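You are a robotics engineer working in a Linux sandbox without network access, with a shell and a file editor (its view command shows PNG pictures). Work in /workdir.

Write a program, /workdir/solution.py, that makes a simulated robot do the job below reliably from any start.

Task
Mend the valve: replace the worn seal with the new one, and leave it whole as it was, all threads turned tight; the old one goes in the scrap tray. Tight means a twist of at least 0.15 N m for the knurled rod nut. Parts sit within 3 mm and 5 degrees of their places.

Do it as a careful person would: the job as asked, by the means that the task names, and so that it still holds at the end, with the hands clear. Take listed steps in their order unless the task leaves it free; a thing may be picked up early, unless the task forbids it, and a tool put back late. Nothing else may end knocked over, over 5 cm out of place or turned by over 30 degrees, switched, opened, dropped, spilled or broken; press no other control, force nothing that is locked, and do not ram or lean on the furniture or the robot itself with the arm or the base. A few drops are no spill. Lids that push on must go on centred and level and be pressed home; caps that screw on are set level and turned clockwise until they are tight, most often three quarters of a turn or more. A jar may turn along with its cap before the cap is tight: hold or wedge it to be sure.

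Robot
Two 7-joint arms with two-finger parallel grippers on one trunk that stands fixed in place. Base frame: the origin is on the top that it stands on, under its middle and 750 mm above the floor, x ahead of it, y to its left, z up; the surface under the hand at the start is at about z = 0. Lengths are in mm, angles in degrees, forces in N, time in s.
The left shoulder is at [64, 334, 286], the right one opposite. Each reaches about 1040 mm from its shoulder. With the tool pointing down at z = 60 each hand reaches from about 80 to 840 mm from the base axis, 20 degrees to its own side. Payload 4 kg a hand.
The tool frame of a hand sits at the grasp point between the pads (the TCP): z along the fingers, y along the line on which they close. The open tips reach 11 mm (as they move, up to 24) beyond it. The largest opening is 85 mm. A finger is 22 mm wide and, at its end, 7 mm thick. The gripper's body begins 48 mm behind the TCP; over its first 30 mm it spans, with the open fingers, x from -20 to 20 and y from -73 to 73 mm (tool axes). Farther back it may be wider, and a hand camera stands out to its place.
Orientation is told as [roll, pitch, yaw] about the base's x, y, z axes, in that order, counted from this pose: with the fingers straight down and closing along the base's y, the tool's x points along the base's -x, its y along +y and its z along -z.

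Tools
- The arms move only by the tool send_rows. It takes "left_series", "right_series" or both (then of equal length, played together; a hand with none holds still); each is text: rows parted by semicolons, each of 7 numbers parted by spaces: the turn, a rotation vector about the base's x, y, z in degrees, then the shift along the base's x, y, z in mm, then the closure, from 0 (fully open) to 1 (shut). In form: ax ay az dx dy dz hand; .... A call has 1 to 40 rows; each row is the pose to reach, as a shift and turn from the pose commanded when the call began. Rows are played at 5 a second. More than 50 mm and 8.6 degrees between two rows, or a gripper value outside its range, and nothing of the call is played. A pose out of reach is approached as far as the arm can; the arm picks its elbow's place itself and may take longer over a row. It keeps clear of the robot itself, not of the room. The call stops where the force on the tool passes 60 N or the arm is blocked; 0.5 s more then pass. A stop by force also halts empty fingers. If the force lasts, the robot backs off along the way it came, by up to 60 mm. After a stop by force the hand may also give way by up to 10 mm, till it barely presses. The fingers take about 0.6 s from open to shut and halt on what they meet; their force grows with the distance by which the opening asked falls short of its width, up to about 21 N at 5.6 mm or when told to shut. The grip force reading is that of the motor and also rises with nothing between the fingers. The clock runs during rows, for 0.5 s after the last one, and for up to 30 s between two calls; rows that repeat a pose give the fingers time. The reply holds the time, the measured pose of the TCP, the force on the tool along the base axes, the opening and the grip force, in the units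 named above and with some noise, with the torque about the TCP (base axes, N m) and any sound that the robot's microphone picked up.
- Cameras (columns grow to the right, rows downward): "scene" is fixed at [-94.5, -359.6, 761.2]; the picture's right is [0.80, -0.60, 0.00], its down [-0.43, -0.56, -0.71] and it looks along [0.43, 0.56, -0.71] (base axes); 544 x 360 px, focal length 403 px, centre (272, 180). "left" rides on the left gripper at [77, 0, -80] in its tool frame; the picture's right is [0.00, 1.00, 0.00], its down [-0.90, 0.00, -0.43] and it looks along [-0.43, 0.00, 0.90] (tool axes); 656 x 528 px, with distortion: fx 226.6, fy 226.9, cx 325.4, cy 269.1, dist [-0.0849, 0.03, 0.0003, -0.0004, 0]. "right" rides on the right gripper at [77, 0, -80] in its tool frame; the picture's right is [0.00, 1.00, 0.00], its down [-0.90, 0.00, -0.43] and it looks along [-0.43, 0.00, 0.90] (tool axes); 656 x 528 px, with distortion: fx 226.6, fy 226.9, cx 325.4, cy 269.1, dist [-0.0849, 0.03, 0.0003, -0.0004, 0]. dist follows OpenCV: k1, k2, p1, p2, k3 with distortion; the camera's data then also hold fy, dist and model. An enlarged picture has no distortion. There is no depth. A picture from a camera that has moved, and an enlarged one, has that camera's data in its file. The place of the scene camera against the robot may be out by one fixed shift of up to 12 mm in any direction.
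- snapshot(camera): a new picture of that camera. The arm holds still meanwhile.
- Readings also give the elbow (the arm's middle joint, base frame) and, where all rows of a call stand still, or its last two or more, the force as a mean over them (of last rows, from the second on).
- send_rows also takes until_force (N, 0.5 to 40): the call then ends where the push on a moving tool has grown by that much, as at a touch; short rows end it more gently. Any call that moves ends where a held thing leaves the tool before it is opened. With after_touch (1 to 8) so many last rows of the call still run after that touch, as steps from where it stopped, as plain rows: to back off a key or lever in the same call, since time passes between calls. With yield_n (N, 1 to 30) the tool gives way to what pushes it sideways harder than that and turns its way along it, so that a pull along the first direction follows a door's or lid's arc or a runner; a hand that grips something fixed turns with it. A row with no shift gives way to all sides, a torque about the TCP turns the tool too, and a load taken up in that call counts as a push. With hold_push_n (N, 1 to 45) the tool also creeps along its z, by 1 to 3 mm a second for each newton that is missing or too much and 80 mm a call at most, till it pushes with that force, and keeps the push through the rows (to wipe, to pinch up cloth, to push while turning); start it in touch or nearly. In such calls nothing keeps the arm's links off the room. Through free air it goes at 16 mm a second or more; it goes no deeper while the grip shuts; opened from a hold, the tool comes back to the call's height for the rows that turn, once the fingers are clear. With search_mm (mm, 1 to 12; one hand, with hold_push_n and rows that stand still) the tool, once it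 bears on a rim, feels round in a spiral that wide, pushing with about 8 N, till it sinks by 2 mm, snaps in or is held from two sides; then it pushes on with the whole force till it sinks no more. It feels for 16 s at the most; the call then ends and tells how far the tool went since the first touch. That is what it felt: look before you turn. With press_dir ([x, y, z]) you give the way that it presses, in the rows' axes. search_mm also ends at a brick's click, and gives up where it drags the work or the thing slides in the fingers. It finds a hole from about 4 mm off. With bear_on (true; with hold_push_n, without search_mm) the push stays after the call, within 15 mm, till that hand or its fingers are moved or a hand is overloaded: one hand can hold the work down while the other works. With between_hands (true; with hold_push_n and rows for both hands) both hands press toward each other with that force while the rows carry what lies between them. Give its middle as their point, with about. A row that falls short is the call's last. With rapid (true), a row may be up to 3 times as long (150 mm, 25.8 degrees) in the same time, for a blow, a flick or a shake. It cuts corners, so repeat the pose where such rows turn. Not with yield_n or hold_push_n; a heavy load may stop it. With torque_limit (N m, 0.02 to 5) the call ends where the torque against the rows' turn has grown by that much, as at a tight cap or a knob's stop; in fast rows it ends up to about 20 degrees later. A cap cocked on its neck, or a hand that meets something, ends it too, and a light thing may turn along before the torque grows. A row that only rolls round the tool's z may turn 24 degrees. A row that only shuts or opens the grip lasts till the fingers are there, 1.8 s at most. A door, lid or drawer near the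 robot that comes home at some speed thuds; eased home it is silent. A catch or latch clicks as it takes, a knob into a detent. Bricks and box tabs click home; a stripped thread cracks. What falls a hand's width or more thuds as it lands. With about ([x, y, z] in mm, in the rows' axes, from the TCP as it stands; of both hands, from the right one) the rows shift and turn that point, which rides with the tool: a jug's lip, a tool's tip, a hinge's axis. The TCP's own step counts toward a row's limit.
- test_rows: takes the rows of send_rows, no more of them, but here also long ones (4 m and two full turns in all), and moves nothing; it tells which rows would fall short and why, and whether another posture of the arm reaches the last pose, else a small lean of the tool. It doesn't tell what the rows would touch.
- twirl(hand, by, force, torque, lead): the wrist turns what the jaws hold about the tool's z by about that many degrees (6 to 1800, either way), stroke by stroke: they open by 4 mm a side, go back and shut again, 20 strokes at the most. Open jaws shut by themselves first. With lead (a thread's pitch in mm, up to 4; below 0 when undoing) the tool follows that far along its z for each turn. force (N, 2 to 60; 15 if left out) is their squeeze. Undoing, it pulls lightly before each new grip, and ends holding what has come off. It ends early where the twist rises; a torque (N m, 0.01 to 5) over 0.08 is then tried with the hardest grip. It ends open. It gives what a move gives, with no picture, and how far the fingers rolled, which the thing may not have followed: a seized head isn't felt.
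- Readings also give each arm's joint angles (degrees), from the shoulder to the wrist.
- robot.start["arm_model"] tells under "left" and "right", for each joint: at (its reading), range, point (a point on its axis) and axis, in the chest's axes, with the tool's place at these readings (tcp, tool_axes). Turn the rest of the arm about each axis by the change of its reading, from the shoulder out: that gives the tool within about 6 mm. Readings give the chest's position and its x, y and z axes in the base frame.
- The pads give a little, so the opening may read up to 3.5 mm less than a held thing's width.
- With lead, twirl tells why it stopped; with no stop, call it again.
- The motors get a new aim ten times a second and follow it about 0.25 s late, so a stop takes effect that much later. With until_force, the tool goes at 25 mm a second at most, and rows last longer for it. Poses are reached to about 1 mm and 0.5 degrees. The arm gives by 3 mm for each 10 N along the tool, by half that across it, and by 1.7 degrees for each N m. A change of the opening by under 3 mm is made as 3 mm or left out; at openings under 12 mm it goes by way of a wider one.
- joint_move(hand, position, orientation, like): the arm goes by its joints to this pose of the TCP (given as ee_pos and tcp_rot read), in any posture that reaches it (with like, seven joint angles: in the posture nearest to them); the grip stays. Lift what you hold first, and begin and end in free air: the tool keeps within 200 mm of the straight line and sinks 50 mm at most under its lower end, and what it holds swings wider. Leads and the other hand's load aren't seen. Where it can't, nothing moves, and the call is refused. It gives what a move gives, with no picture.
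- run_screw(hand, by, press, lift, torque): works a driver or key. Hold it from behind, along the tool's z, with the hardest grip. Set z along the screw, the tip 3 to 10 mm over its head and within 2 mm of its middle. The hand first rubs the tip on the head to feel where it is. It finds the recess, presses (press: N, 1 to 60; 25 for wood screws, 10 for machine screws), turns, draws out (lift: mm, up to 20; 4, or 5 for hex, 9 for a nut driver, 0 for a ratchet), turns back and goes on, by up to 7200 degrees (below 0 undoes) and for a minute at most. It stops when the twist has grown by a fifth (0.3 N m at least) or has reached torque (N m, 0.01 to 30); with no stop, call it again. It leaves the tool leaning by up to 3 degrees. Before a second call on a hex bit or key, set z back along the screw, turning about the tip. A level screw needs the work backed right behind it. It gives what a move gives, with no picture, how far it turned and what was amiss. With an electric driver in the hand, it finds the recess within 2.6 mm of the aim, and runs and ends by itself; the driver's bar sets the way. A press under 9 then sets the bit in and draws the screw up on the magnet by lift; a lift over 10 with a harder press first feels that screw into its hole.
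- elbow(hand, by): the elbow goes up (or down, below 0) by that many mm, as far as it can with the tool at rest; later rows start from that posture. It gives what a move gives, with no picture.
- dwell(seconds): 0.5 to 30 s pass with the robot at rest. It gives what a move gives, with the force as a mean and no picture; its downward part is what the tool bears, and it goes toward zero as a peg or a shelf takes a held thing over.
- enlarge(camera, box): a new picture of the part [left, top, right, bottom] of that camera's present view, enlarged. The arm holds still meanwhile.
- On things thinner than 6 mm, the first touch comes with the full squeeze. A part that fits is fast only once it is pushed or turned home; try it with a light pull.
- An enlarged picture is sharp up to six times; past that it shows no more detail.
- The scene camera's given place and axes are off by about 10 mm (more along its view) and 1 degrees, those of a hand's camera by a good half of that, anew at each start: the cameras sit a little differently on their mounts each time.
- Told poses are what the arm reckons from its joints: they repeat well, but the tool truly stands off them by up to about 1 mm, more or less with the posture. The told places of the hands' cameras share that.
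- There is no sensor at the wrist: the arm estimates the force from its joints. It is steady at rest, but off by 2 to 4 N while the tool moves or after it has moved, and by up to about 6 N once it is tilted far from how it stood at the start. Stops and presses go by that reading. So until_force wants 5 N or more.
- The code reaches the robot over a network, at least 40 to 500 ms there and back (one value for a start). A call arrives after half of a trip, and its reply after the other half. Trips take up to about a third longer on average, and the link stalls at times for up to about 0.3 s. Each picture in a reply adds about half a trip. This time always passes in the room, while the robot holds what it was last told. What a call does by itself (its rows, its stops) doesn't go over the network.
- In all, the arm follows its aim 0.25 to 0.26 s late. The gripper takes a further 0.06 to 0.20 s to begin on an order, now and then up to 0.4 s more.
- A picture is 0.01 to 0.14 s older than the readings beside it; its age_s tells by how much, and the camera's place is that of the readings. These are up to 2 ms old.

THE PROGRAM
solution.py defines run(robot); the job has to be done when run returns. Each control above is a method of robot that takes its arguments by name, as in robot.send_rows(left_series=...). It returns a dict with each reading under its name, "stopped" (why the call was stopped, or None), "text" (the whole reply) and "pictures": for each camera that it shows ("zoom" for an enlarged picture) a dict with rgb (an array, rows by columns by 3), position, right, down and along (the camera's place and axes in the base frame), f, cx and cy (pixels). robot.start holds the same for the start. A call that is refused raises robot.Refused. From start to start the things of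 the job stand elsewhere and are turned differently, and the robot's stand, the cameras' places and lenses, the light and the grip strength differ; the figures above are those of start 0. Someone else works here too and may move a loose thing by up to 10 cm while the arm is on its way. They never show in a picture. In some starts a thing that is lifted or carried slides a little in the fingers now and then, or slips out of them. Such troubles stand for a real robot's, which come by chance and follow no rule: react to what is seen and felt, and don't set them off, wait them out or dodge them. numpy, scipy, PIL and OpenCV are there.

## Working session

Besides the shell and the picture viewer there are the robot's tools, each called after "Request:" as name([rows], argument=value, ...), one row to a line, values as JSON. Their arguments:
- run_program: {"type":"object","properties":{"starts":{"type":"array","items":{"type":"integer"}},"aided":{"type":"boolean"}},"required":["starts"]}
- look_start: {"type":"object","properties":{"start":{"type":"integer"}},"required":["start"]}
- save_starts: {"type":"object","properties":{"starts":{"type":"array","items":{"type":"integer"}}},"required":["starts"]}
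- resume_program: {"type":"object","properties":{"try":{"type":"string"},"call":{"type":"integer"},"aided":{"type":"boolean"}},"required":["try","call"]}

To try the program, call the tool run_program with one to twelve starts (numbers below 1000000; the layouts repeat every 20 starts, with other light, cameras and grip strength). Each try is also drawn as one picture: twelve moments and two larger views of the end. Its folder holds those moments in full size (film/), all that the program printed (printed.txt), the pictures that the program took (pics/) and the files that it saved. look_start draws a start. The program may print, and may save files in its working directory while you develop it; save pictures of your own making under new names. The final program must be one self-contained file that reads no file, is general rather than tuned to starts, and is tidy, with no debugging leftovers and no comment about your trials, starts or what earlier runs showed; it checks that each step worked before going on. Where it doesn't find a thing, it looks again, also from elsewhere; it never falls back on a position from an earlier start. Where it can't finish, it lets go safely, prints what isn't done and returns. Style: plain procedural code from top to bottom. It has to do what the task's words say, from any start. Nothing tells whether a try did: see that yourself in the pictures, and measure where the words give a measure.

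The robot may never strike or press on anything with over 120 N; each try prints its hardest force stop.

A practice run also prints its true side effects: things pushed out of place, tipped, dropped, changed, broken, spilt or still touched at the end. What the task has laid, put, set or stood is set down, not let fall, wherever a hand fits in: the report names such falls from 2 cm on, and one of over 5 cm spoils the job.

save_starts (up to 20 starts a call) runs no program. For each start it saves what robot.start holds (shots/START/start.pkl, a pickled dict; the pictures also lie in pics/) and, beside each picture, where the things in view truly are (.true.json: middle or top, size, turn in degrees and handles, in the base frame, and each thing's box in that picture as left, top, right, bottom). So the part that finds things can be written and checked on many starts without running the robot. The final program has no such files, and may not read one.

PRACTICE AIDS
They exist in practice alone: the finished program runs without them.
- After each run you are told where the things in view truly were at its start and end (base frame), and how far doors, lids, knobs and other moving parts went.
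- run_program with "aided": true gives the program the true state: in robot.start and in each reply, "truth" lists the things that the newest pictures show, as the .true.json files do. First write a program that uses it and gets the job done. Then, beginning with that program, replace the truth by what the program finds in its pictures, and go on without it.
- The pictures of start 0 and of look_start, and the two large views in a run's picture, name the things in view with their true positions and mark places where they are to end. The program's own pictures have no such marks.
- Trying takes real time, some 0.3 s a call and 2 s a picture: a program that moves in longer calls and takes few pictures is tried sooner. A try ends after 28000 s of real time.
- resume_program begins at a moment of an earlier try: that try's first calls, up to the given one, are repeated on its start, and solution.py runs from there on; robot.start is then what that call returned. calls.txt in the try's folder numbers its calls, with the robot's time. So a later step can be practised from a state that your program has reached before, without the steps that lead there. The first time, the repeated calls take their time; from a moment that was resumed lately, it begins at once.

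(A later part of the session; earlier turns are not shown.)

View /tmp/m.png

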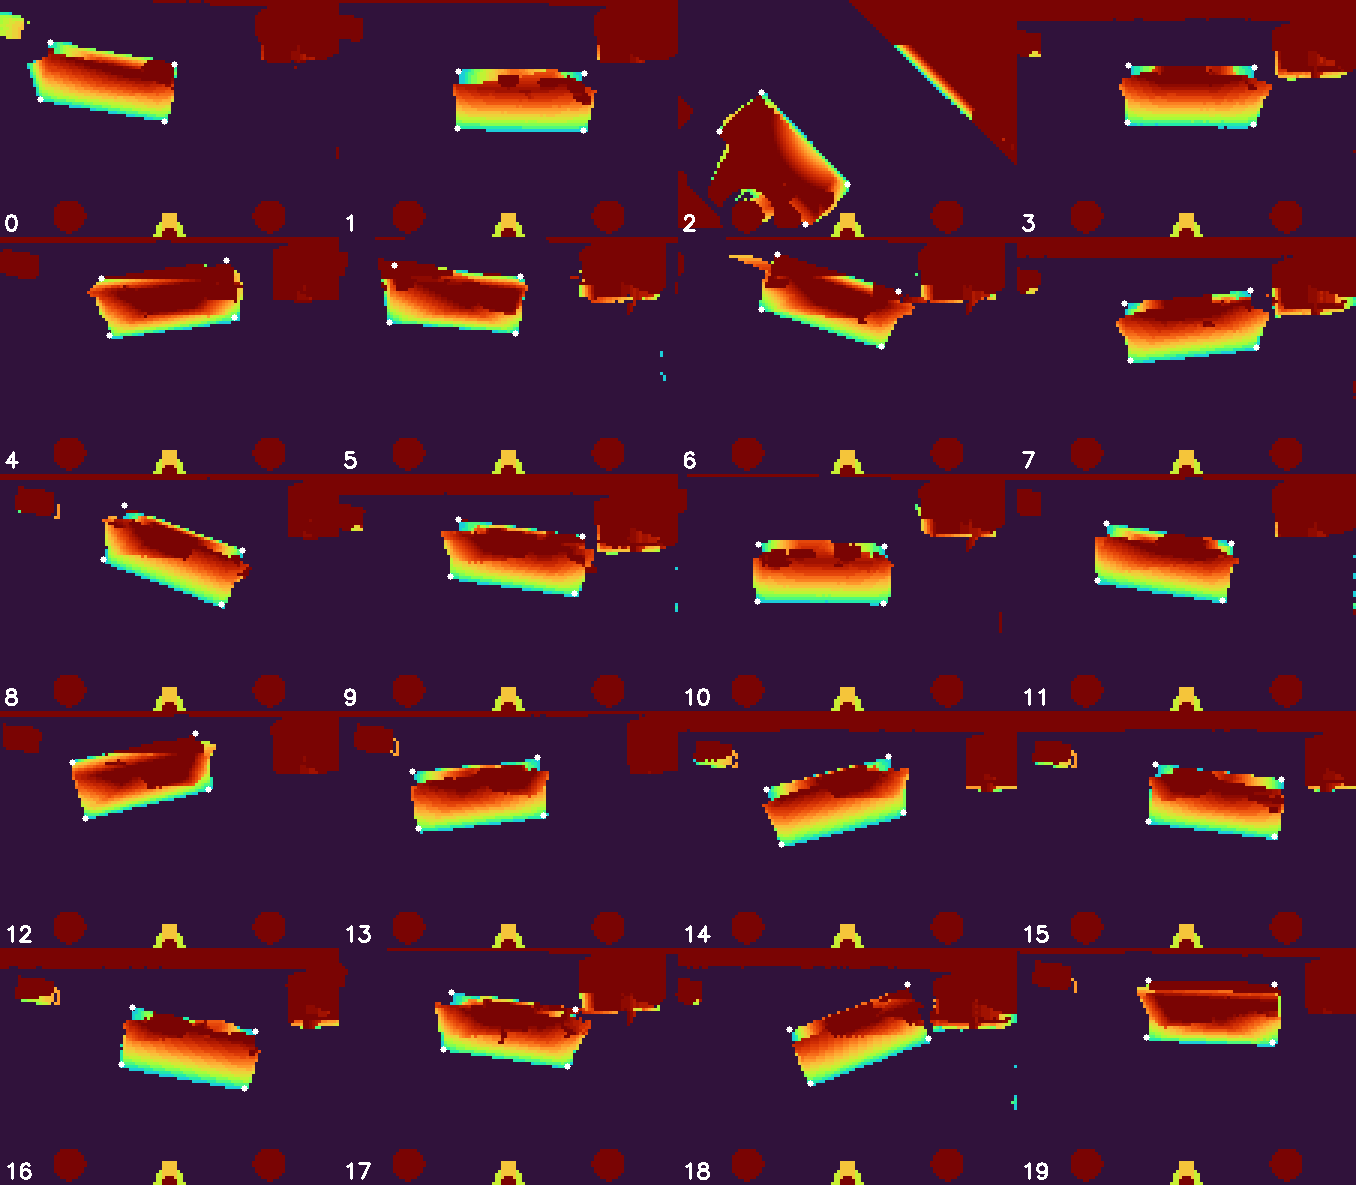

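```bash
cd /workdir; ls; cat build.sh; wc -l src/*.py; cat src/e_room.py
```

```text
build.sh
dev
pics
runs
shots
solution.py
src
src_013
src_016
src_018
src_029
src_032
src_039
start0
tr.py
#!/bin/bash
cd /workdir
python3 - "$@" <<'P'
import glob,sys
parts=[open(f).read().strip('\n') for f in sorted(glob.glob('src/*.py'))]
s='\n\n\n'.join(parts)+'\n'
for extra in sys.argv[1:]: s+=open(f'dev/{extra}.py').read()
compile(s,'solution.py','exec'); open('solution.py','w').write(s); print(len(s.split('\n')),'lines')
P
   57 src/a_head.py
   93 src/b_camera.py
   47 src/b_shapes.py
  100 src/c_fit.py
   48 src/d_things.py
  145 src/e_room.py
  192 src/f_arm.py
  212 src/g_find.py
  447 src/h_handle.py
  129 src/i_run.py
 1470 total
# ---------------------------------------------------------------- the room

def floor_points(spacing):
    xs, ys = np.arange(AREA[0], AREA[1] + 1, spacing), np.arange(AREA[2], AREA[3] + 1, spacing)
    return np.stack([*np.meshgrid(xs, ys, indexing="ij"), np.zeros((len(xs), len(ys)))], -1)


def covered(pose, length, width, margin=0.0):
    """The map's cells within margin of a rectangle."""
    outside = np.abs(carry_points(np.linalg.inv(upright(pose[:3, 3], heading(pose))), floor_points(CELL))[..., :2])
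    return np.linalg.norm((outside - [length / 2, width / 2]).clip(0), axis=-1) <= margin


def carve(job, views):
    """Heights of what stands on the table beside the job's own things. Space is free where a picture shows the mat
    through it; above free mat it counts as taken only where a picture shows something hiding mat there."""
    floor = floor_points(CELL)
    rooms = [cv2.distanceTransform(coloured(view, "mat").astype(np.uint8), cv2.DIST_L2, 3) for view in views]
    solid = (floor[..., 0] > 20) & ~covered(np.eye(4), 0, 0, 110)
    for hand in HANDS:
        solid &= ~covered(frame([*job.shoulder[hand], 0]), 0, 0, 90)
    for name, pose in job.where.items():
        solid &= ~covered(pose, *THINGS[name].size[:2], 15 + THINGS[name].size[2] / 4)
    tops, standing = np.zeros(solid.shape), None
    for z in np.arange(12.0, 320.0, 14.0):
        points, hiding = floor + z * Z, np.zeros(solid.shape, bool)
        for view, room in zip(views, rooms):
            depth = (points - view["pose"][:3, 3]) @ view["pose"][:3, 2]
            solid &= sample(room, project(view, points)) * depth / view["focal"][0] < 0.6 * CELL
        standing = solid if standing is None else standing
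        for view in views:
            eye = view["pose"][:3, 3]
            behind = eye + (points - eye) * eye[2] / (eye[2] - z)
            mat = height_at(np.pad(~ndimage.binary_dilation(standing, iterations=2)[1:-1, 1:-1], 1) * 1.0, behind) > 0.9
            hiding |= mat & (past_fingers(view, points) > 0.5)
        tops[solid & (standing | hiding)] = z + 14.0
        solid = ndimage.binary_dilation(solid, np.ones((3, 3)))
    return tops


def map_room(job):
    floor = floor_points(CELL)
    job.room = carve(job, survey_views(job))
    if "valve" in job.where:
        away = np.linalg.norm(floor[..., :2] - job.where["valve"][:2, 3], axis=-1)
        job.room = np.minimum(job.room, 60 + 2 * (away - 110).clip(0))
    robot_parts = [(np.eye(4), 0, 0, 50, 100), (np.eye(4), 150, 56, 0, 135), (np.eye(4), 0, 0, 25, 700)]
    robot_parts += [(frame([*job.shoulder[hand], 0]), 0, 0, 55, 700) for hand in HANDS]
    for pose, length, width, margin, height in robot_parts:
        job.room = np.maximum(job.room, height * covered(pose, length, width, margin))


def boxes_of(name, pose):
    """A thing as boxes that stand on the table: pose, length, width and height."""
    return [(at_height(pose @ frame([x, y, 0]), 0), length, width, pose[2, 3] + height)
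            for x, y, length, width, height in THINGS[name].boxes]


def boxes(job, without=None):
    poses = {**job.where, **{name: seat_of(job, name) for name in job.inside if "valve" in job.where}}
    return [box for name, pose in poses.items() if name != without for box in boxes_of(name, pose)]


def heights(job, without=None):
    """The room's map with the job's things where they are now."""
    tops = [height * covered(pose, length, width, 4) for pose, length, width, height in boxes(job, without)]
    return np.max([job.room, *tops], 0)


def gap(obstacles, points):
    """How far the nearest of the points is from boxes; below zero inside one."""
    outside = np.array([np.abs((points - pose[:3, 3]) @ pose[:3, :3]) - [length / 2, width / 2, height]
                        for pose, length, width, height in obstacles])
    return (np.linalg.norm(outside.clip(0), axis=-1) + outside.max(-1).clip(None, 0)).min()


def seat_of(job, name):
    return job.where["valve"] @ frame(THINGS[name].seat)


def footing(job, point):
    """The height of what a part lies on at a point: the tray's floor, the valve's plate or the mat."""
    for name, level in (("tray", TRAY_FLOOR), ("valve", PLATE)):
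        if name in job.where:
            inside = np.abs(carry_points(np.linalg.inv(job.where[name]), point)) < THINGS[name].size / 2
            if inside[:2].all():
                return level
    return 0.0


def slopes(tops):
    """The map with a steep slope round everything, so that room to the side counts like room above."""
    away = np.linalg.norm(np.mgrid[-3:4, -3:4], axis=0) * CELL
    return ndimage.grey_dilation(np.where(tops > 0, tops, -100.0), footprint=away < 3.3 * CELL,
                                 structure=-4 * (away - CELL).clip(0), mode="nearest")


def height_at(tops, points):
    cells = (points[..., :2] - [AREA[0], AREA[2]]) / CELL
    return ndimage.map_coordinates(tops, np.moveaxis(cells, -1, 0), order=1, mode="nearest")


def hand_points(opening):
    """Points on the underside of a hand: finger tips, fingers, knuckles, camera, body and wrist."""
    half = opening / 2
    fingers = [[x, side * y, z] for side in (-1, 1) for x in (-11, -4, 4, 11)
               for y, z in ((half, -24), (half + 7, -24), (half + 10, -12), (half + 22, 0), (half + 26, 12))]
    layers = [(-20, 20, 73, 25), (-105, -40, 25, 58), (-45, 45, 45, 80)]
    layers += [(-55, 55, 60, z) for z in range(120, 241, 40)] + [(-65, 65, 95, z) for z in range(280, 401, 40)]
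    return np.array(fingers + [[x, y, z] for near, far, half, z in layers
                               for x in np.linspace(near, far, 6) for y in np.linspace(-half, half, 9)])


def laden_points(job, hand):
    """The points of a hand as it is now, and of what it holds."""
    points = hand_points(job.now[hand + "_gripper_width"])
    return np.vstack([points, carry_points(job.grip, THINGS[job.held].solid[::7, 0])]) if job.held else points


def clearance(ground, pose, points):
    placed = carry_points(pose, points)
    return (placed[:, 2] - height_at(ground, placed)).min()


def likely_places(job, views, name, last=None):
    """Places where the pictures agree on a patch of the thing's colour and size with mat round it, likeliest first.
    What the fingers or the rest of the room hide does not count."""
    item, spacing = THINGS[name], 4.0
    floor = floor_points(spacing)
    points = floor + min(0.7 * item.size[2], 20.0) * Z
    shown, mat, seen = np.zeros((3, *floor.shape[:2]), np.float32)
    for view in views:
        pixels, rays = project(view, points), np.linspace(points, (points + view["pose"][:3, 3]) / 2, 16)
        in_sight = past_fingers(view, points) * (rays[..., 2] > height_at(job.room, rays)).all(0)
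        shown += in_sight * sample(coloured(view, item.colour), pixels)
        mat += in_sight * sample(coloured(view, "mat"), pixels)
        seen += in_sight
    radius = np.sqrt(item.size[0] * item.size[1]) / 2 / spacing
    core, whole, beside = (ndimage.gaussian_filter(layer / (seen + 0.3), width * radius, mode="constant")
                           for layer, width in ((shown, 0.5), (shown, 1.8), (mat, 1.8)))
    score = (core - whole) * (beside + 0.1)
    peaks = (score == ndimage.maximum_filter(score, int(2 * radius) + 3)) & (score > 0.03)
    if last is not None:
        score /= 1 + (np.linalg.norm(floor[..., :2] - last[:2], axis=-1) / 150) ** 2
    return floor[peaks][np.argsort(-score[peaks])]
```

```bash
cd /workdir; cat src/a_head.py src/b_camera.py src/b_shapes.py
```

```text
"""Mends the valve: takes it apart, scraps the worn seal, fits the new one and builds the valve up again.

Lengths are in mm and angles in degrees. A pose is a 4 x 4 matrix in the base frame. A hand's pose has z up and
its fingers closing along y; a thing's pose lies in the middle of its underside, with x along its length.
"""
import contextlib
import itertools
from types import SimpleNamespace

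import cv2
import numpy as np
from scipy import ndimage
from scipy.optimize import least_squares
from scipy.spatial.transform import Rotation

X, Y, Z = np.eye(3)
HANDS = ("left", "right")
NUTS = ("first nut", "second nut")
REACH = (255.0, 690.0)      # from the shoulder, with the fingers pointing down
TWIST = 120.0               # how far the wrist turns either way from its middle
HIGH = 400.0                # a hand at this height is above everything on the table
LOOK = 150.0                # height from which a thing is measured before it is gripped
WRIST = 310.0               # from the TCP to the middle of the wrist
ROD_TOP, NEEDLE_TOP = 100.0, 72.0
THREAD = 6.0                # how far a nut goes down its rod
LEAD = 2 * TWIST / 360      # how far it goes in one stroke, at a pitch of 1 mm
TRAY_FLOOR, PLATE = 4.0, 6.0
SEATED = 2.2                # how far above its seat a part that is home may seem to a camera
NUT_OPENING = 31.0
TIGHT = 0.15                # the twist asked for, in N m
PAD_TWIST = 0.006           # the twist at which the pads slip round a nut, for each newton that presses them on it
BEARING = (-9.0, 20.0, 1.0)     # an aim this far beside a gripped nut presses one pad on it with some 35 N
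TILTS = (0, 30, 60, 90, 115, 150, 180)     # from which a fallen part's pose is sought
LEANS = (-30, -15, 0, 20, 40, 60)          # of a hand that takes a fallen part; above zero its camera rises
TIPPING = 68                # how far a hand leans at most to set a part down
CELL = 10.0                 # of the room's height map
AREA = (0.0, 780.0, -560.0, 560.0)

MAT_TINT = np.array([0.61, 1.0, 0.84])      # red, green and blue, as a camera without a colour cast shows them
COLOURS = {                 # ranges of hue, saturation and brightness
    "mat": ((120, 188), (0.24, 0.6), (0.15, 9)),
    "white": ((0, 360), (0, 0.24), (0.55, 9)),
    "dark": ((0, 360), (0, 0.24), (0, 0.85)),
    "brass": ((34, 75), (0.45, 1), (0.2, 9)),
    "brown": ((8, 42), (0.35, 1), (0.2, 9)),
    "blue": ((195, 245), (0.5, 1), (0.2, 9)),
    "red": ((335, 372), (0.5, 1), (0.3, 9)),
}


class Mishap(Exception):
    """A step did not work."""


FAILURES = (Mishap, ValueError, cv2.error)      # the latter two come of pictures that show nothing to fit


# ---------------------------------------------------------------- poses and cameras

def wrap(angle):
    return (angle + 180.0) % 360.0 - 180.0


def turn(axis, degrees):
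    return Rotation.from_rotvec(np.asarray(axis, float) * degrees, degrees=True).as_matrix()


def frame(position, axes=np.eye(3)):
    pose = np.eye(4)
    pose[:3, :3], pose[:3, 3] = axes, position
    return pose


def upright(position, yaw):
    return frame(position, turn(Z, yaw))


def at_height(pose, z):
    return frame([*pose[:2, 3], z], pose[:3, :3])


def carry_points(pose, points):
    return np.asarray(points, float) @ pose[:3, :3].T + pose[:3, 3]


def heading(pose):
    return np.degrees(np.arctan2(pose[1, 0], pose[0, 0]))


def distance(pose, other):
    """Between two poses, as seen from above."""
    return np.linalg.norm(pose[:2, 3] - other[:2, 3])


def colour_gain(picture):
    """The factors for red, green and blue that take a camera's colour cast out, judged by the mat."""
    red, green, blue = np.moveaxis(picture["rgb"].astype(float), 2, 0)
    mat = picture["rgb"][(green > 1.12 * red) & (green > 0.9 * blue) & (green > 40) & (green < 245)]
    return np.float32(MAT_TINT / np.median(np.vstack([mat / mat[:, 1:2], MAT_TINT]), 0))


def make_view(job, hand, pose, picture):
    """A picture taken with a hand at that pose: its true colours, its lens and its camera's pose."""
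    return {"pose": pose @ job.mount[hand], "rgb": picture["rgb"] * job.gain[hand], "dist": picture.get("dist"),
            "focal": np.array([picture["f"], picture.get("fy", picture["f"])]),
            "centre": np.array([picture["cx"], picture["cy"]]) - 0.5}


def project(view, points):
    """Pixel places of base-frame points; what is behind the camera lands far outside."""
    local = (np.asarray(points, float) - view["pose"][:3, 3]) @ view["pose"][:3, :3]
    ray = local[..., :2] / np.maximum(local[..., 2:], 1e-3)
    ray = np.where(local[..., 2:] > 1e-3, np.clip(ray, -30.0, 30.0), 30.0)
    if view["dist"] is not None:
        k1, k2, p1, p2, k3 = view["dist"]
        x, y = ray[..., 0], ray[..., 1]
        r2 = x * x + y * y
        gain = 1 + r2 * (k1 + r2 * (k2 + r2 * k3))
        ray = np.stack([x * gain + 2 * p1 * x * y + p2 * (r2 + 2 * x * x),
                        y * gain + p1 * (r2 + 2 * y * y) + 2 * p2 * x * y], -1)
    return ray * view["focal"] + view["centre"]


def sample(image, pixels):
    """Values of an image at pixel places (rows by columns by 2), zero outside it."""
    return cv2.remap(image, pixels.astype(np.float32), None, cv2.INTER_LINEAR)


def past_fingers(view, points):
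    """1 for points that lie in the part of a hand camera's picture which the fingers leave free, else 0."""
    return sample(np.ones((int(1.12 * view["centre"][1]), view["rgb"].shape[1]), np.float32), project(view, points))


def pixels_per_mm(view, point):
    return view["focal"][0] / ((point - view["pose"][:3, 3]) @ view["pose"][:3, 2])


def coloured(view, colour, any_light=False):
    """1 where the picture has that colour, else 0. Brightness counts against the mat's."""
    smooth = cv2.GaussianBlur(view["rgb"], (0, 0), 0.7) / 255
    hue, saturation, value = cv2.split(cv2.cvtColor(smooth, cv2.COLOR_RGB2HSV))

    def tinted(hues, saturations, _):
        return ((hue - hues[0]) % 360 <= hues[1] - hues[0]) & (saturation == saturation.clip(*saturations))

    mask, (dimmest, brightest) = tinted(*COLOURS[colour]), COLOURS[colour][2]
    if not any_light:
        value /= np.median(np.append(value[tinted(*COLOURS["mat"])], 0.5))
        mask &= (value >= dimmest) & (value <= brightest)
    return mask.astype(np.float32)
# ---------------------------------------------------------------- shapes
# A shape is a list of edge points: place, direction, a face normal that must look at the camera, and one that must not.

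def rim(length, width, corner, degrees):
    """The points of a rounded rectangle whose outward normals lie at those angles, and the normals."""
    normals = np.array([turn(Z, angle + 1e-4) @ X for angle in degrees])
    return np.sign(normals) * [length / 2 - corner, width / 2 - corner, 0] + corner * normals, normals


def loop(length, width, corner, centre, up, out=0.0):
    """A level edge, seen from where the face with the normal up * z + out * outward is seen."""
    both = np.hstack(rim(length, width, corner, range(361)))
    run = np.r_[0, np.cumsum(np.linalg.norm(np.diff(both[:, :3], axis=0), axis=1))]
    marks = np.linspace(0, run[-1], max(20, int(run[-1] / 1.5)), endpoint=False)
    points, normals = np.hsplit(np.stack([np.interp(marks, run, column) for column in both.T], 1), 2)
    return np.stack([points + centre, np.cross(Z, normals), up * Z + out * normals, 0 * normals], 1)


def ring(diameter, centre, up, out=0.0):
    return loop(diameter, diameter, diameter / 2, centre, up, out)


def prism(length, width, corner, low, high, chamfer):
    """An upright body with rounded corners and chamfered rims, as it shows from above."""
    flanks = [[point + z * Z, Z, turn(Z, way) @ normal, turn(Z, -way) @ normal]
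              for point, normal in zip(*rim(length, width, corner, range(5, 360, 10)))
              for z in np.arange(low + chamfer + 0.75, high - chamfer, 1.5) for way in (-5, 5)]
    return np.vstack([loop(length - 2 * chamfer, width - 2 * chamfer, corner - chamfer, high * Z, 1),
                      loop(length, width, corner, (high - chamfer) * Z, 1, 1), flanks,
                      loop(length, width, corner, (low + chamfer) * Z, 0, 1)])


def drum(diameter, low, high, chamfer):
    return prism(diameter, diameter, diameter / 2, low, high, chamfer)


def hole(diameter, centre):
    return np.vstack([ring(diameter + 1.8, centre, 1), ring(diameter, centre - 0.9 * Z, 1, -1)])


def block(height, bore):
    holes = [hole(diameter, x * X + height * Z) for x, diameter in ((0, bore), (26, 6.5), (-26, 6.5))]
    return np.vstack([prism(70, 44, 4.5, 0, height, 0.5), *holes])


def moved(shape, shift, axes=np.eye(3)):
    return shape @ axes.T + np.array([shift, [0, 0, 0], [0, 0, 0], [0, 0, 0]])
```

```bash
cd /workdir; cat src/c_fit.py src/d_things.py src/f_arm.py
```

```text
# ---------------------------------------------------------------- fitting shapes to the edges of a picture

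def edge_field(view):
    """Edge strength (0 to 1) and direction of each pixel, as a vector of twice the edge normal's angle."""
    if "edges" not in view:
        light = np.log(cv2.GaussianBlur(view["rgb"], (0, 0), 1.1) + 25.0)
        gx, gy = cv2.Scharr(light, -1, 1, 0) / 32, cv2.Scharr(light, -1, 0, 1) / 32
        power = (gx * gx + gy * gy).sum(2)
        noise = np.sqrt(np.median(power))
        strength = np.sqrt(power)
        gain = (strength / (strength + 6 * noise + 0.01)) ** 2 / (power + 1e-9)
        view["edges"] = np.dstack([(gx * gx - gy * gy).sum(2) * gain, (2 * gx * gy).sum(2) * gain]).astype(np.float32)
    return view["edges"]


def blurred_field(view, blur):
    if blur not in view:
        view[blur] = cv2.GaussianBlur(edge_field(view), (0, 0), blur)
    return view[blur]


def seen_edges(view, shape, pose):
    """The shape's edge points that face the camera, and their normals in the picture."""
    eye = carry_points(np.linalg.inv(pose), view["pose"][:3, 3]) - shape[:, 0]
    eye /= np.linalg.norm(eye, axis=1, keepdims=True)
    edges = shape[((eye * shape[:, 2]).sum(1) > 0) & ((eye * shape[:, 3]).sum(1) <= 0)]
    points = carry_points(pose, edges[:, 0])
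    along = project(view, points + 0.1 * edges[:, 1] @ pose[:3, :3].T) - project(view, points)
    along /= np.linalg.norm(along, axis=1, keepdims=True) + 1e-9
    return points, along[:, ::-1] * [1, -1]


def edge_response(field, pixels, normals):
    doubled = np.stack([normals[:, 0] ** 2 - normals[:, 1] ** 2, 2 * normals[:, 0] * normals[:, 1]], -1)
    return (sample(field, pixels) * doubled).sum(-1)


def twisted(pose, axes, step):
    """The pose shifted along, and turned at its own origin about, the given axes."""
    return frame(pose[:3, 3] + axes @ step[:3], turn(axes @ step[3:], 1.0) @ pose[:3, :3])


def search_shape(view, shape, pose, axes, spans, grain):
    """The best pose on a grid that reaches spans (three in mm, three in degrees) each way from the given one."""
    field = blurred_field(view, round(max(0.5, 0.55 * grain * pixels_per_mm(view, pose[:3, 3])), 1))
    reach = np.linalg.norm(shape[:, 0] - shape[:, 0].mean(0), axis=1).mean()
    steps = [grain] * 3 + [np.degrees(grain / reach)] * 3
    ticks = [np.linspace(-span, span, 2 * int(np.ceil(span / step)) + 1) for span, step in zip(spans, steps)]
    shifts = np.array(list(itertools.product(*ticks[:3]))) @ axes.T
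    best, best_score = pose, -np.inf
    for angles in itertools.product(*ticks[3:]):
        turned = twisted(pose, axes, np.array([0, 0, 0, *angles]))
        points, normals = seen_edges(view, shape, turned)
        every = max(1, len(points) // 200)
        for batch in np.array_split(shifts, len(shifts) // 400 + 1):
            scores = edge_response(field, project(view, points[::every] + batch[:, None]), normals[::every]).mean(1)
            if scores.max() > best_score:
                best, best_score = frame(batch[scores.argmax()]) @ turned, scores.max()
    return best


def edge_errors(view, shape, pose, axes, free, width):
    """For each edge point, how the free shifts and turns move it across its edge, and last how far off the picture's
    edge lies, sought within about width. All in pixels, and weighted by how clear that edge is."""
    points, normals = seen_edges(view, shape, pose)
    pixels, own = project(view, points), carry_points(np.linalg.inv(pose), points)
    offsets = np.linspace(-2.5, 2.5, 21)[:, None] * width
    response = edge_response(edge_field(view), pixels + offsets[..., None] * normals, normals).clip(0) ** 2
    weights = response * np.exp(-0.5 * (offsets / width) ** 2)
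    total = weights.sum(0)
    nudged = [project(view, carry_points(twisted(pose, axes, 0.01 * np.eye(6)[k]), own)) for k in free]
    columns = [((shifted - pixels) * normals).sum(1) / 0.01 for shifted in nudged]
    columns.append((weights * offsets).sum(0) / (total + 1e-9))
    return (np.array(columns) * np.sqrt(total / (total + 0.15))).T


def refine_shape(views, shape, pose, axes, free, grain):
    """Draws the shape's edges onto the pictures', by those of the six shifts and turns that are free."""
    for power in np.linspace(1, 0, 18):
        widths = [max(0.6 * grain * pixels_per_mm(view, pose[:3, 3]), 1) ** power for view in views]
        rows = np.vstack([edge_errors(view, shape, pose, axes, free, width) for view, width in zip(views, widths)])
        slopes, step = rows[:, :-1], np.zeros(6)
        step[free] = np.linalg.solve(slopes.T @ slopes + np.eye(len(free)), slopes.T @ rows[:, -1])
        pose = twisted(pose, axes, 1.4 * step)
    return pose


def match(view, shape, pose):
    """The share of the shape's edges that the picture shows."""
    points, normals = seen_edges(view, shape, pose)
    offsets = np.linspace(-1, 1, 5)[:, None, None] * max(1.0, 0.2 * pixels_per_mm(view, pose[:3, 3]))
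    response = edge_response(edge_field(view), project(view, points) + offsets * normals, normals).max(0)
    return float((response / 0.25).clip(0, 1).mean())


def fit_shape(view, shape, pose, spans, axes=np.eye(3), grain=1.2):
    """The shape's pose in a picture, within spans of the given one, and how well it matches there."""
    pose = search_shape(view, shape, pose, axes, spans, grain)
    pose = refine_shape([view], shape, pose, axes, np.flatnonzero(spans), grain)
    return pose, match(view, shape, pose)
# ---------------------------------------------------------------- the things

def thing(shape, colour, size, face, boxes=None):
    """shape: its edges as it stands; face: edge points on top of it that show its colour; boxes: the room that it
    takes, each as x, y, length, width and height."""
    return SimpleNamespace(shape=shape, colour=colour, size=np.array(size, float), face=face[:, 0], seat=None,
                           round=size[0] == size[1], boxes=boxes or [(0, 0, *size)])


def part(shape, colour, size, face, seat, pinch, grasp, holds, below=None, mark=None):
    """A thing that comes off the valve. seat: its place there; pinch: its width in the fingers; grasp: the TCP's
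    height over its underside; holds: points at which it can be gripped when it has fallen, first its bulk's middle;
    below: its shape upside down, if that is another; mark: the diameter of a ring that shows only on its top (1) or
    its underside (-1). Its solid has its edges from all sides."""
    item = thing(shape, colour, size, face)
    item.seat, item.pinch, item.grasp, item.holds, item.mark = seat, pinch, grasp, np.array(holds, float), mark
    item.solid = np.vstack([shape, moved(shape if below is None else below, size[2] * Z, turn(X, 180))])
    item.either_way = below is None
    return item


NUT = np.vstack([drum(21.8, 2.5, 14, 0.3), hole(6.3, 14 * Z)])
NUT_BELOW = np.vstack([drum(21.8, 0, 11.5, 0.3), ring(15.7, 14 * Z, 1), ring(16, 13.8 * Z, 1, 1), hole(6.3, 14 * Z)])
NUT_TOP = np.vstack([ring(20.6, 14 * Z, 1), hole(6.3, 14 * Z)])
SEAL = np.vstack([drum(28, 0, 14, 0.7), hole(5.2, 14 * Z)])
PISTON = np.vstack([drum(30, 0, 9.7, 0.9), drum(12, 9.7, 29, 0.9)])
PISTON_BELOW = np.vstack([drum(30, 19.3, 29, 0.9), hole(5.3, 29 * Z)])
VALVE = np.vstack([moved(NUT_TOP, [26, 0, 90]), moved(NUT_TOP, [-26, 0, 90]), ring(10.2, 90 * Z, 1),
                   loop(69.5, 43.5, 4, 90 * Z, 1)])
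THINGS = {
    "valve": thing(VALVE, "dark", (124, 80, 104), loop(30, 32, 8, 90 * Z, 1),
                   [(0, 0, 124, 80, PLATE), (0, 0, 90, 40, 30), (0, 0, 14, 84, 42), (0, 0, 72, 44, 46),
                    (0, 0, 7, 7, NEEDLE_TOP), (26, 0, 7, 7, ROD_TOP), (-26, 0, 7, 7, ROD_TOP)]),
    "tray": thing(loop(128, 102, 2, 40 * Z, 1), "red", (128, 102, 40), loop(90, 64, 8, 40 * Z, 1),
                  [(0, 0, 128, 102, TRAY_FLOOR), (61, 0, 6, 102, 40), (-61, 0, 6, 102, 40),
                   (0, 48, 128, 6, 40), (0, -48, 128, 6, 40)]),
    **{name: part(NUT, "white", (22, 22, 14), ring(15, 14 * Z, 1), (x, 0, 90), pinch=22, grasp=27,
                  holds=[8 * Z], below=NUT_BELOW, mark=(15.7, -1))
       for name, x in zip(NUTS, (26, -26))},
    "cover": part(block(16, 12.6), "dark", (70, 44, 16), loop(40, 32, 8, 16 * Z, 1), (0, 0, 74), pinch=44, grasp=27,
                  holds=[(x, 0, 8) for x in (0, -24, 24)]),
    "piston": part(PISTON, "brass", (30, 30, 29), ring(6, 29 * Z, 1), (0, 0, 61), pinch=12, grasp=40,
                   holds=[5 * Z, 23 * Z], below=PISTON_BELOW),
    "barrel": part(block(28, 30.5), "blue", (70, 44, 28), loop(40, 38, 8, 28 * Z, 1), (0, 0, 46), pinch=44, grasp=32,
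                   holds=[(x, 0, 14) for x in (0, -24, 24)], below=block(28, 28.5), mark=(32.8, 1)),
    **{name: part(SEAL, colour, (28, 28, 14), ring(18, 14 * Z, 1), (0, 0, 42), pinch=28, grasp=30, holds=[7 * Z])
       for name, colour in (("worn seal", "brown"), ("new seal", "white"))},
}
# ---------------------------------------------------------------- moving the hands

def ask(job, control, **arguments):
    try:
        reply = getattr(job.robot, control)(**arguments)
    except job.robot.Refused as refusal:
        raise Mishap(f"{control} was refused: {refusal}")
    job.now.update(reply)
    return reply


def measured(job, hand):
    return frame(job.now[hand + "_ee_pos"], Rotation.from_euler("xyz", job.now[hand + "_tcp_rot"], True).as_matrix())


def polar(job, hand, point):
    """Distance from the shoulder, and the hand's yaw there when its wrist is in the middle of its range."""
    x, y = point[:2] - job.shoulder[hand]
    return np.hypot(x, y), 180.0 + np.degrees(np.arctan2(y, x))


def wrist_of(pose):
    return carry_points(pose, WRIST * Z)


def twist_of(job, hand, pose):
    return wrap(heading(pose) - polar(job, hand, wrist_of(pose))[1])


def hand_pose(job, hand, point, twist=0.0):
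    return upright(point, polar(job, hand, np.asarray(point))[1] + twist)


def reaches(job, hand, point, margin=0.0):
    return REACH[0] + margin <= polar(job, hand, point)[0] <= REACH[1] - margin


def within_reach(job, hand, point):
    radius = polar(job, hand, point)[0]
    near = np.clip(radius, REACH[0] + 20, REACH[1] - 130) / radius
    return np.r_[job.shoulder[hand] + near * (point[:2] - job.shoulder[hand]), point[2]]


def raised(job, hand, pose, z):
    """The pose at a height, or as near below it as the wrist allows so far from the shoulder."""
    out = polar(job, hand, wrist_of(pose))[0] - 275
    return at_height(pose, min(z, 100 + np.sqrt(max(420 ** 2 - out ** 2, 50 ** 2))))


def series(job, hand, poses):
    """Poses as the rows of a call, by the name of their argument."""
    start, rows, spin = job.aim[hand], [], np.zeros(3)
    for pose in poses:
        before, spin = spin, Rotation.from_matrix(pose[:3, :3] @ start[:3, :3].T).as_rotvec(degrees=True)
        if spin @ before < -90 ** 2:
            spin *= 1 - 360 / np.linalg.norm(spin)
        rows.append(" ".join(f"{v:.3f}" for v in (*spin, *(pose[:3, 3] - start[:3, 3]), 1 - job.opening[hand] / 85)))
    return {hand + "_series": "; ".join(rows)}


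def play(job, hand, poses, **options):
    """Sends poses as rows and keeps track of the pose that the arm is aiming at. Tells whether it was stopped."""
    reply = ask(job, "send_rows", **series(job, hand, poses), **options)
    if "on the row's line" in reply["text"] and "until_force" in options:
        job.aim[hand] = at_height(poses[-1], measured(job, hand)[2, 3])
    elif reply["stopped"] or "hold_push_n" in options or "out of reach" in reply["text"]:
        job.aim[hand] = measured(job, hand)
    else:
        job.aim[hand] = poses[-1]
    if "out of reach" in reply["text"]:
        raise Mishap(f"the {hand} hand fell short of its goal")
    if reply["stopped"] and ("left the tool" in reply["stopped"] or not options):
        raise Mishap(f"the {hand} hand stopped: {reply['stopped']}")
    return bool(reply["stopped"])


def set_jaws(job, hand, opening):
    job.opening[hand] = opening
    play(job, hand, [job.aim[hand]] * 3)


def route(job, hand, start, goal):
    """Poses from start to goal. The wrist goes along an arc round the shoulder and turns within its range."""
    ends = []
    for pose in (start, goal):
        lean = Rotation.from_matrix(turn(Z, -heading(pose)) @ pose[:3, :3]).as_rotvec(degrees=True)
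        ends.append(np.r_[polar(job, hand, wrist_of(pose)), pose[2, 3], twist_of(job, hand, pose), lean])
    change = ends[1] - ends[0]
    length = np.linalg.norm([change[0], np.radians(change[1]) * max(ends[0][0], ends[1][0]), change[2]])
    spin = abs(change[1] + change[3]) + np.linalg.norm(change[4:])
    swing = WRIST * np.radians(np.linalg.norm(change[4:]) + spin * np.sqrt(1 - min(start[2, 2], goal[2, 2], 1) ** 2))
    poses = []
    for radius, yaw, z, twist, *lean in np.linspace(*ends, int(max((length + swing) / 35, spin / 8)) + 2)[1:]:
        axes = turn(Z, yaw + twist) @ turn(lean, 1.0)
        poses.append(frame([*(job.shoulder[hand] - (radius * turn(Z, yaw) @ X + WRIST * axes[:, 2])[:2]), z], axes))
    return poses


def glide(job, hand, goal):
    """Moves through free air. What the arm then reads corrects the tracked aim, a little or, if far off, wholly."""
    poses = route(job, hand, job.aim[hand], goal) + [goal]
    for first in range(0, len(poses), 40):
        play(job, hand, poses[first:first + 40])
    error = measured(job, hand)[:3, 3] - goal[:3, 3]
    spin = Rotation.from_matrix(measured(job, hand)[:3, :3] @ goal[:3, :3].T).as_rotvec(degrees=True)
    job.aim[hand] = twisted(goal, np.eye(3), np.r_[error, spin] * np.where(np.abs(np.r_[error, spin]) > 1.2, 1.0, 0.25))


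def feel_to(job, hand, z, force, step):
    """Goes straight up or down to a height, or until it touches. Tells whether it touched."""
    start = job.aim[hand]
    count = min(39, int(abs(z - start[2, 3]) / step) + 1)
    levels = [*np.linspace(start[2, 3], z, count + 1)[1:], z]
    return play(job, hand, [at_height(start, level) for level in levels], until_force=force)


def free_level(job, hand, start, goal, ground):
    """The lowest height at which the hand and its load pass from above start to above goal."""
    points = laden_points(job, hand)
    way = [at_height(start, 0)] + route(job, hand, at_height(start, 0), at_height(goal, 0))
    return min(HIGH, 15 - min(clearance(ground, pose, points) for pose in way))


def way_over(job, hand, goal):
    """The poses by which the hand gets up and across everything to above a goal. Far from the shoulder it does not
    get high, so it draws in first where it has to. A load stays low beside the robot's trunk, unless that failed."""
    stops, tops = [job.aim[hand], goal], heights(job)
    ground = slopes(tops * (tops < HIGH) if job.held and job.tries % 2 == 0 else tops)
    needed = free_level(job, hand, *stops, ground)
    if any(raised(job, hand, pose, needed)[2, 3] < needed for pose in stops):
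        stops[1:1] = [frame(within_reach(job, hand, wrist_of(pose)) - wrist_of(pose)) @ pose for pose in stops]
        needed = max(needed, free_level(job, hand, *stops[1:3], ground))
    return [raised(job, hand, pose, max(needed, stops[0][2, 3], goal[2, 3])) for pose in stops]


def travel(job, hand, goal):
    """Rises as far as the way needs, goes across and comes down at the goal, while the other hand stands aside."""
    for other in HANDS:
        if other != hand:
            stand_aside(job, other)
    *stops, above = way_over(job, hand, goal)
    for stop in stops:
        if np.linalg.norm((stop - job.aim[hand])[:3, 3]) > 3:
            glide(job, hand, stop)
    glide(job, hand, above)
    low = min(above[2, 3], max(goal[2, 3], free_level(job, hand, goal, goal, slopes(heights(job)))))
    if above[2, 3] > low + 0.1:
        glide(job, hand, at_height(goal, low))
    if low > goal[2, 3] + 0.1 and feel_to(job, hand, goal[2, 3], 10, 5):
        raise Mishap(f"something is in the way of the {hand} hand")


def can_travel(job, hand, goal):
    """Tells whether the arm gets to a goal from above, and up from it again."""
    poses = [job.aim[hand], *way_over(job, hand, at_height(goal, goal[2, 3] + 50)), goal, raised(job, hand, goal, 200)]
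    way = [pose for start, end in zip(poses, poses[1:]) for pose in route(job, hand, start, end)]
    way = way[::-(len(way) // 40 + 1)][::-1]
    return "every row is in reach" in ask(job, "test_rows", **series(job, hand, way))["text"]


def rise(job, hand):
    """Goes straight up and then, if need be, to where it can point down from above everything."""
    start = job.aim[hand]
    leaning = start[2, 2] < 0.99
    if not leaning or start[2, 3] < 140:
        glide(job, hand, raised(job, hand, start, 200 if leaning else HIGH))
    if leaning or job.aim[hand][2, 3] < HIGH - 10:
        nearer = within_reach(job, hand, np.r_[start[:2, 3], HIGH])
        glide(job, hand, hand_pose(job, hand, nearer, twist_of(job, hand, start)))


def straighten(job, hand, point):
    """Goes up and then, by its joints, to a point high over the table, with the elbow up and the wrist at ease."""
    rise(job, hand)
    goal = hand_pose(job, hand, np.r_[point, HIGH])
    bearing = polar(job, hand, goal[:3, 3])[1] - 180
    ask(job, "joint_move", hand=hand, position=goal[:3, 3].tolist(), orientation=[0, 0, float(heading(goal))],
        like=[float(bearing if hand == "right" else -bearing), 10, 0, 100, 0, 70, 0])
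    job.aim[hand] = goal


def stand_aside(job, hand):
    aside = job.shoulder[hand] + [310, np.copysign(170, job.shoulder[hand][1])]
    if np.linalg.norm(job.aim[hand][:3, 3] - [*aside, HIGH]) > 10:
        straighten(job, hand, aside)


def clear_hands(job):
    for hand in HANDS:
        rise(job, hand)
    for hand in HANDS:
        stand_aside(job, hand)
```

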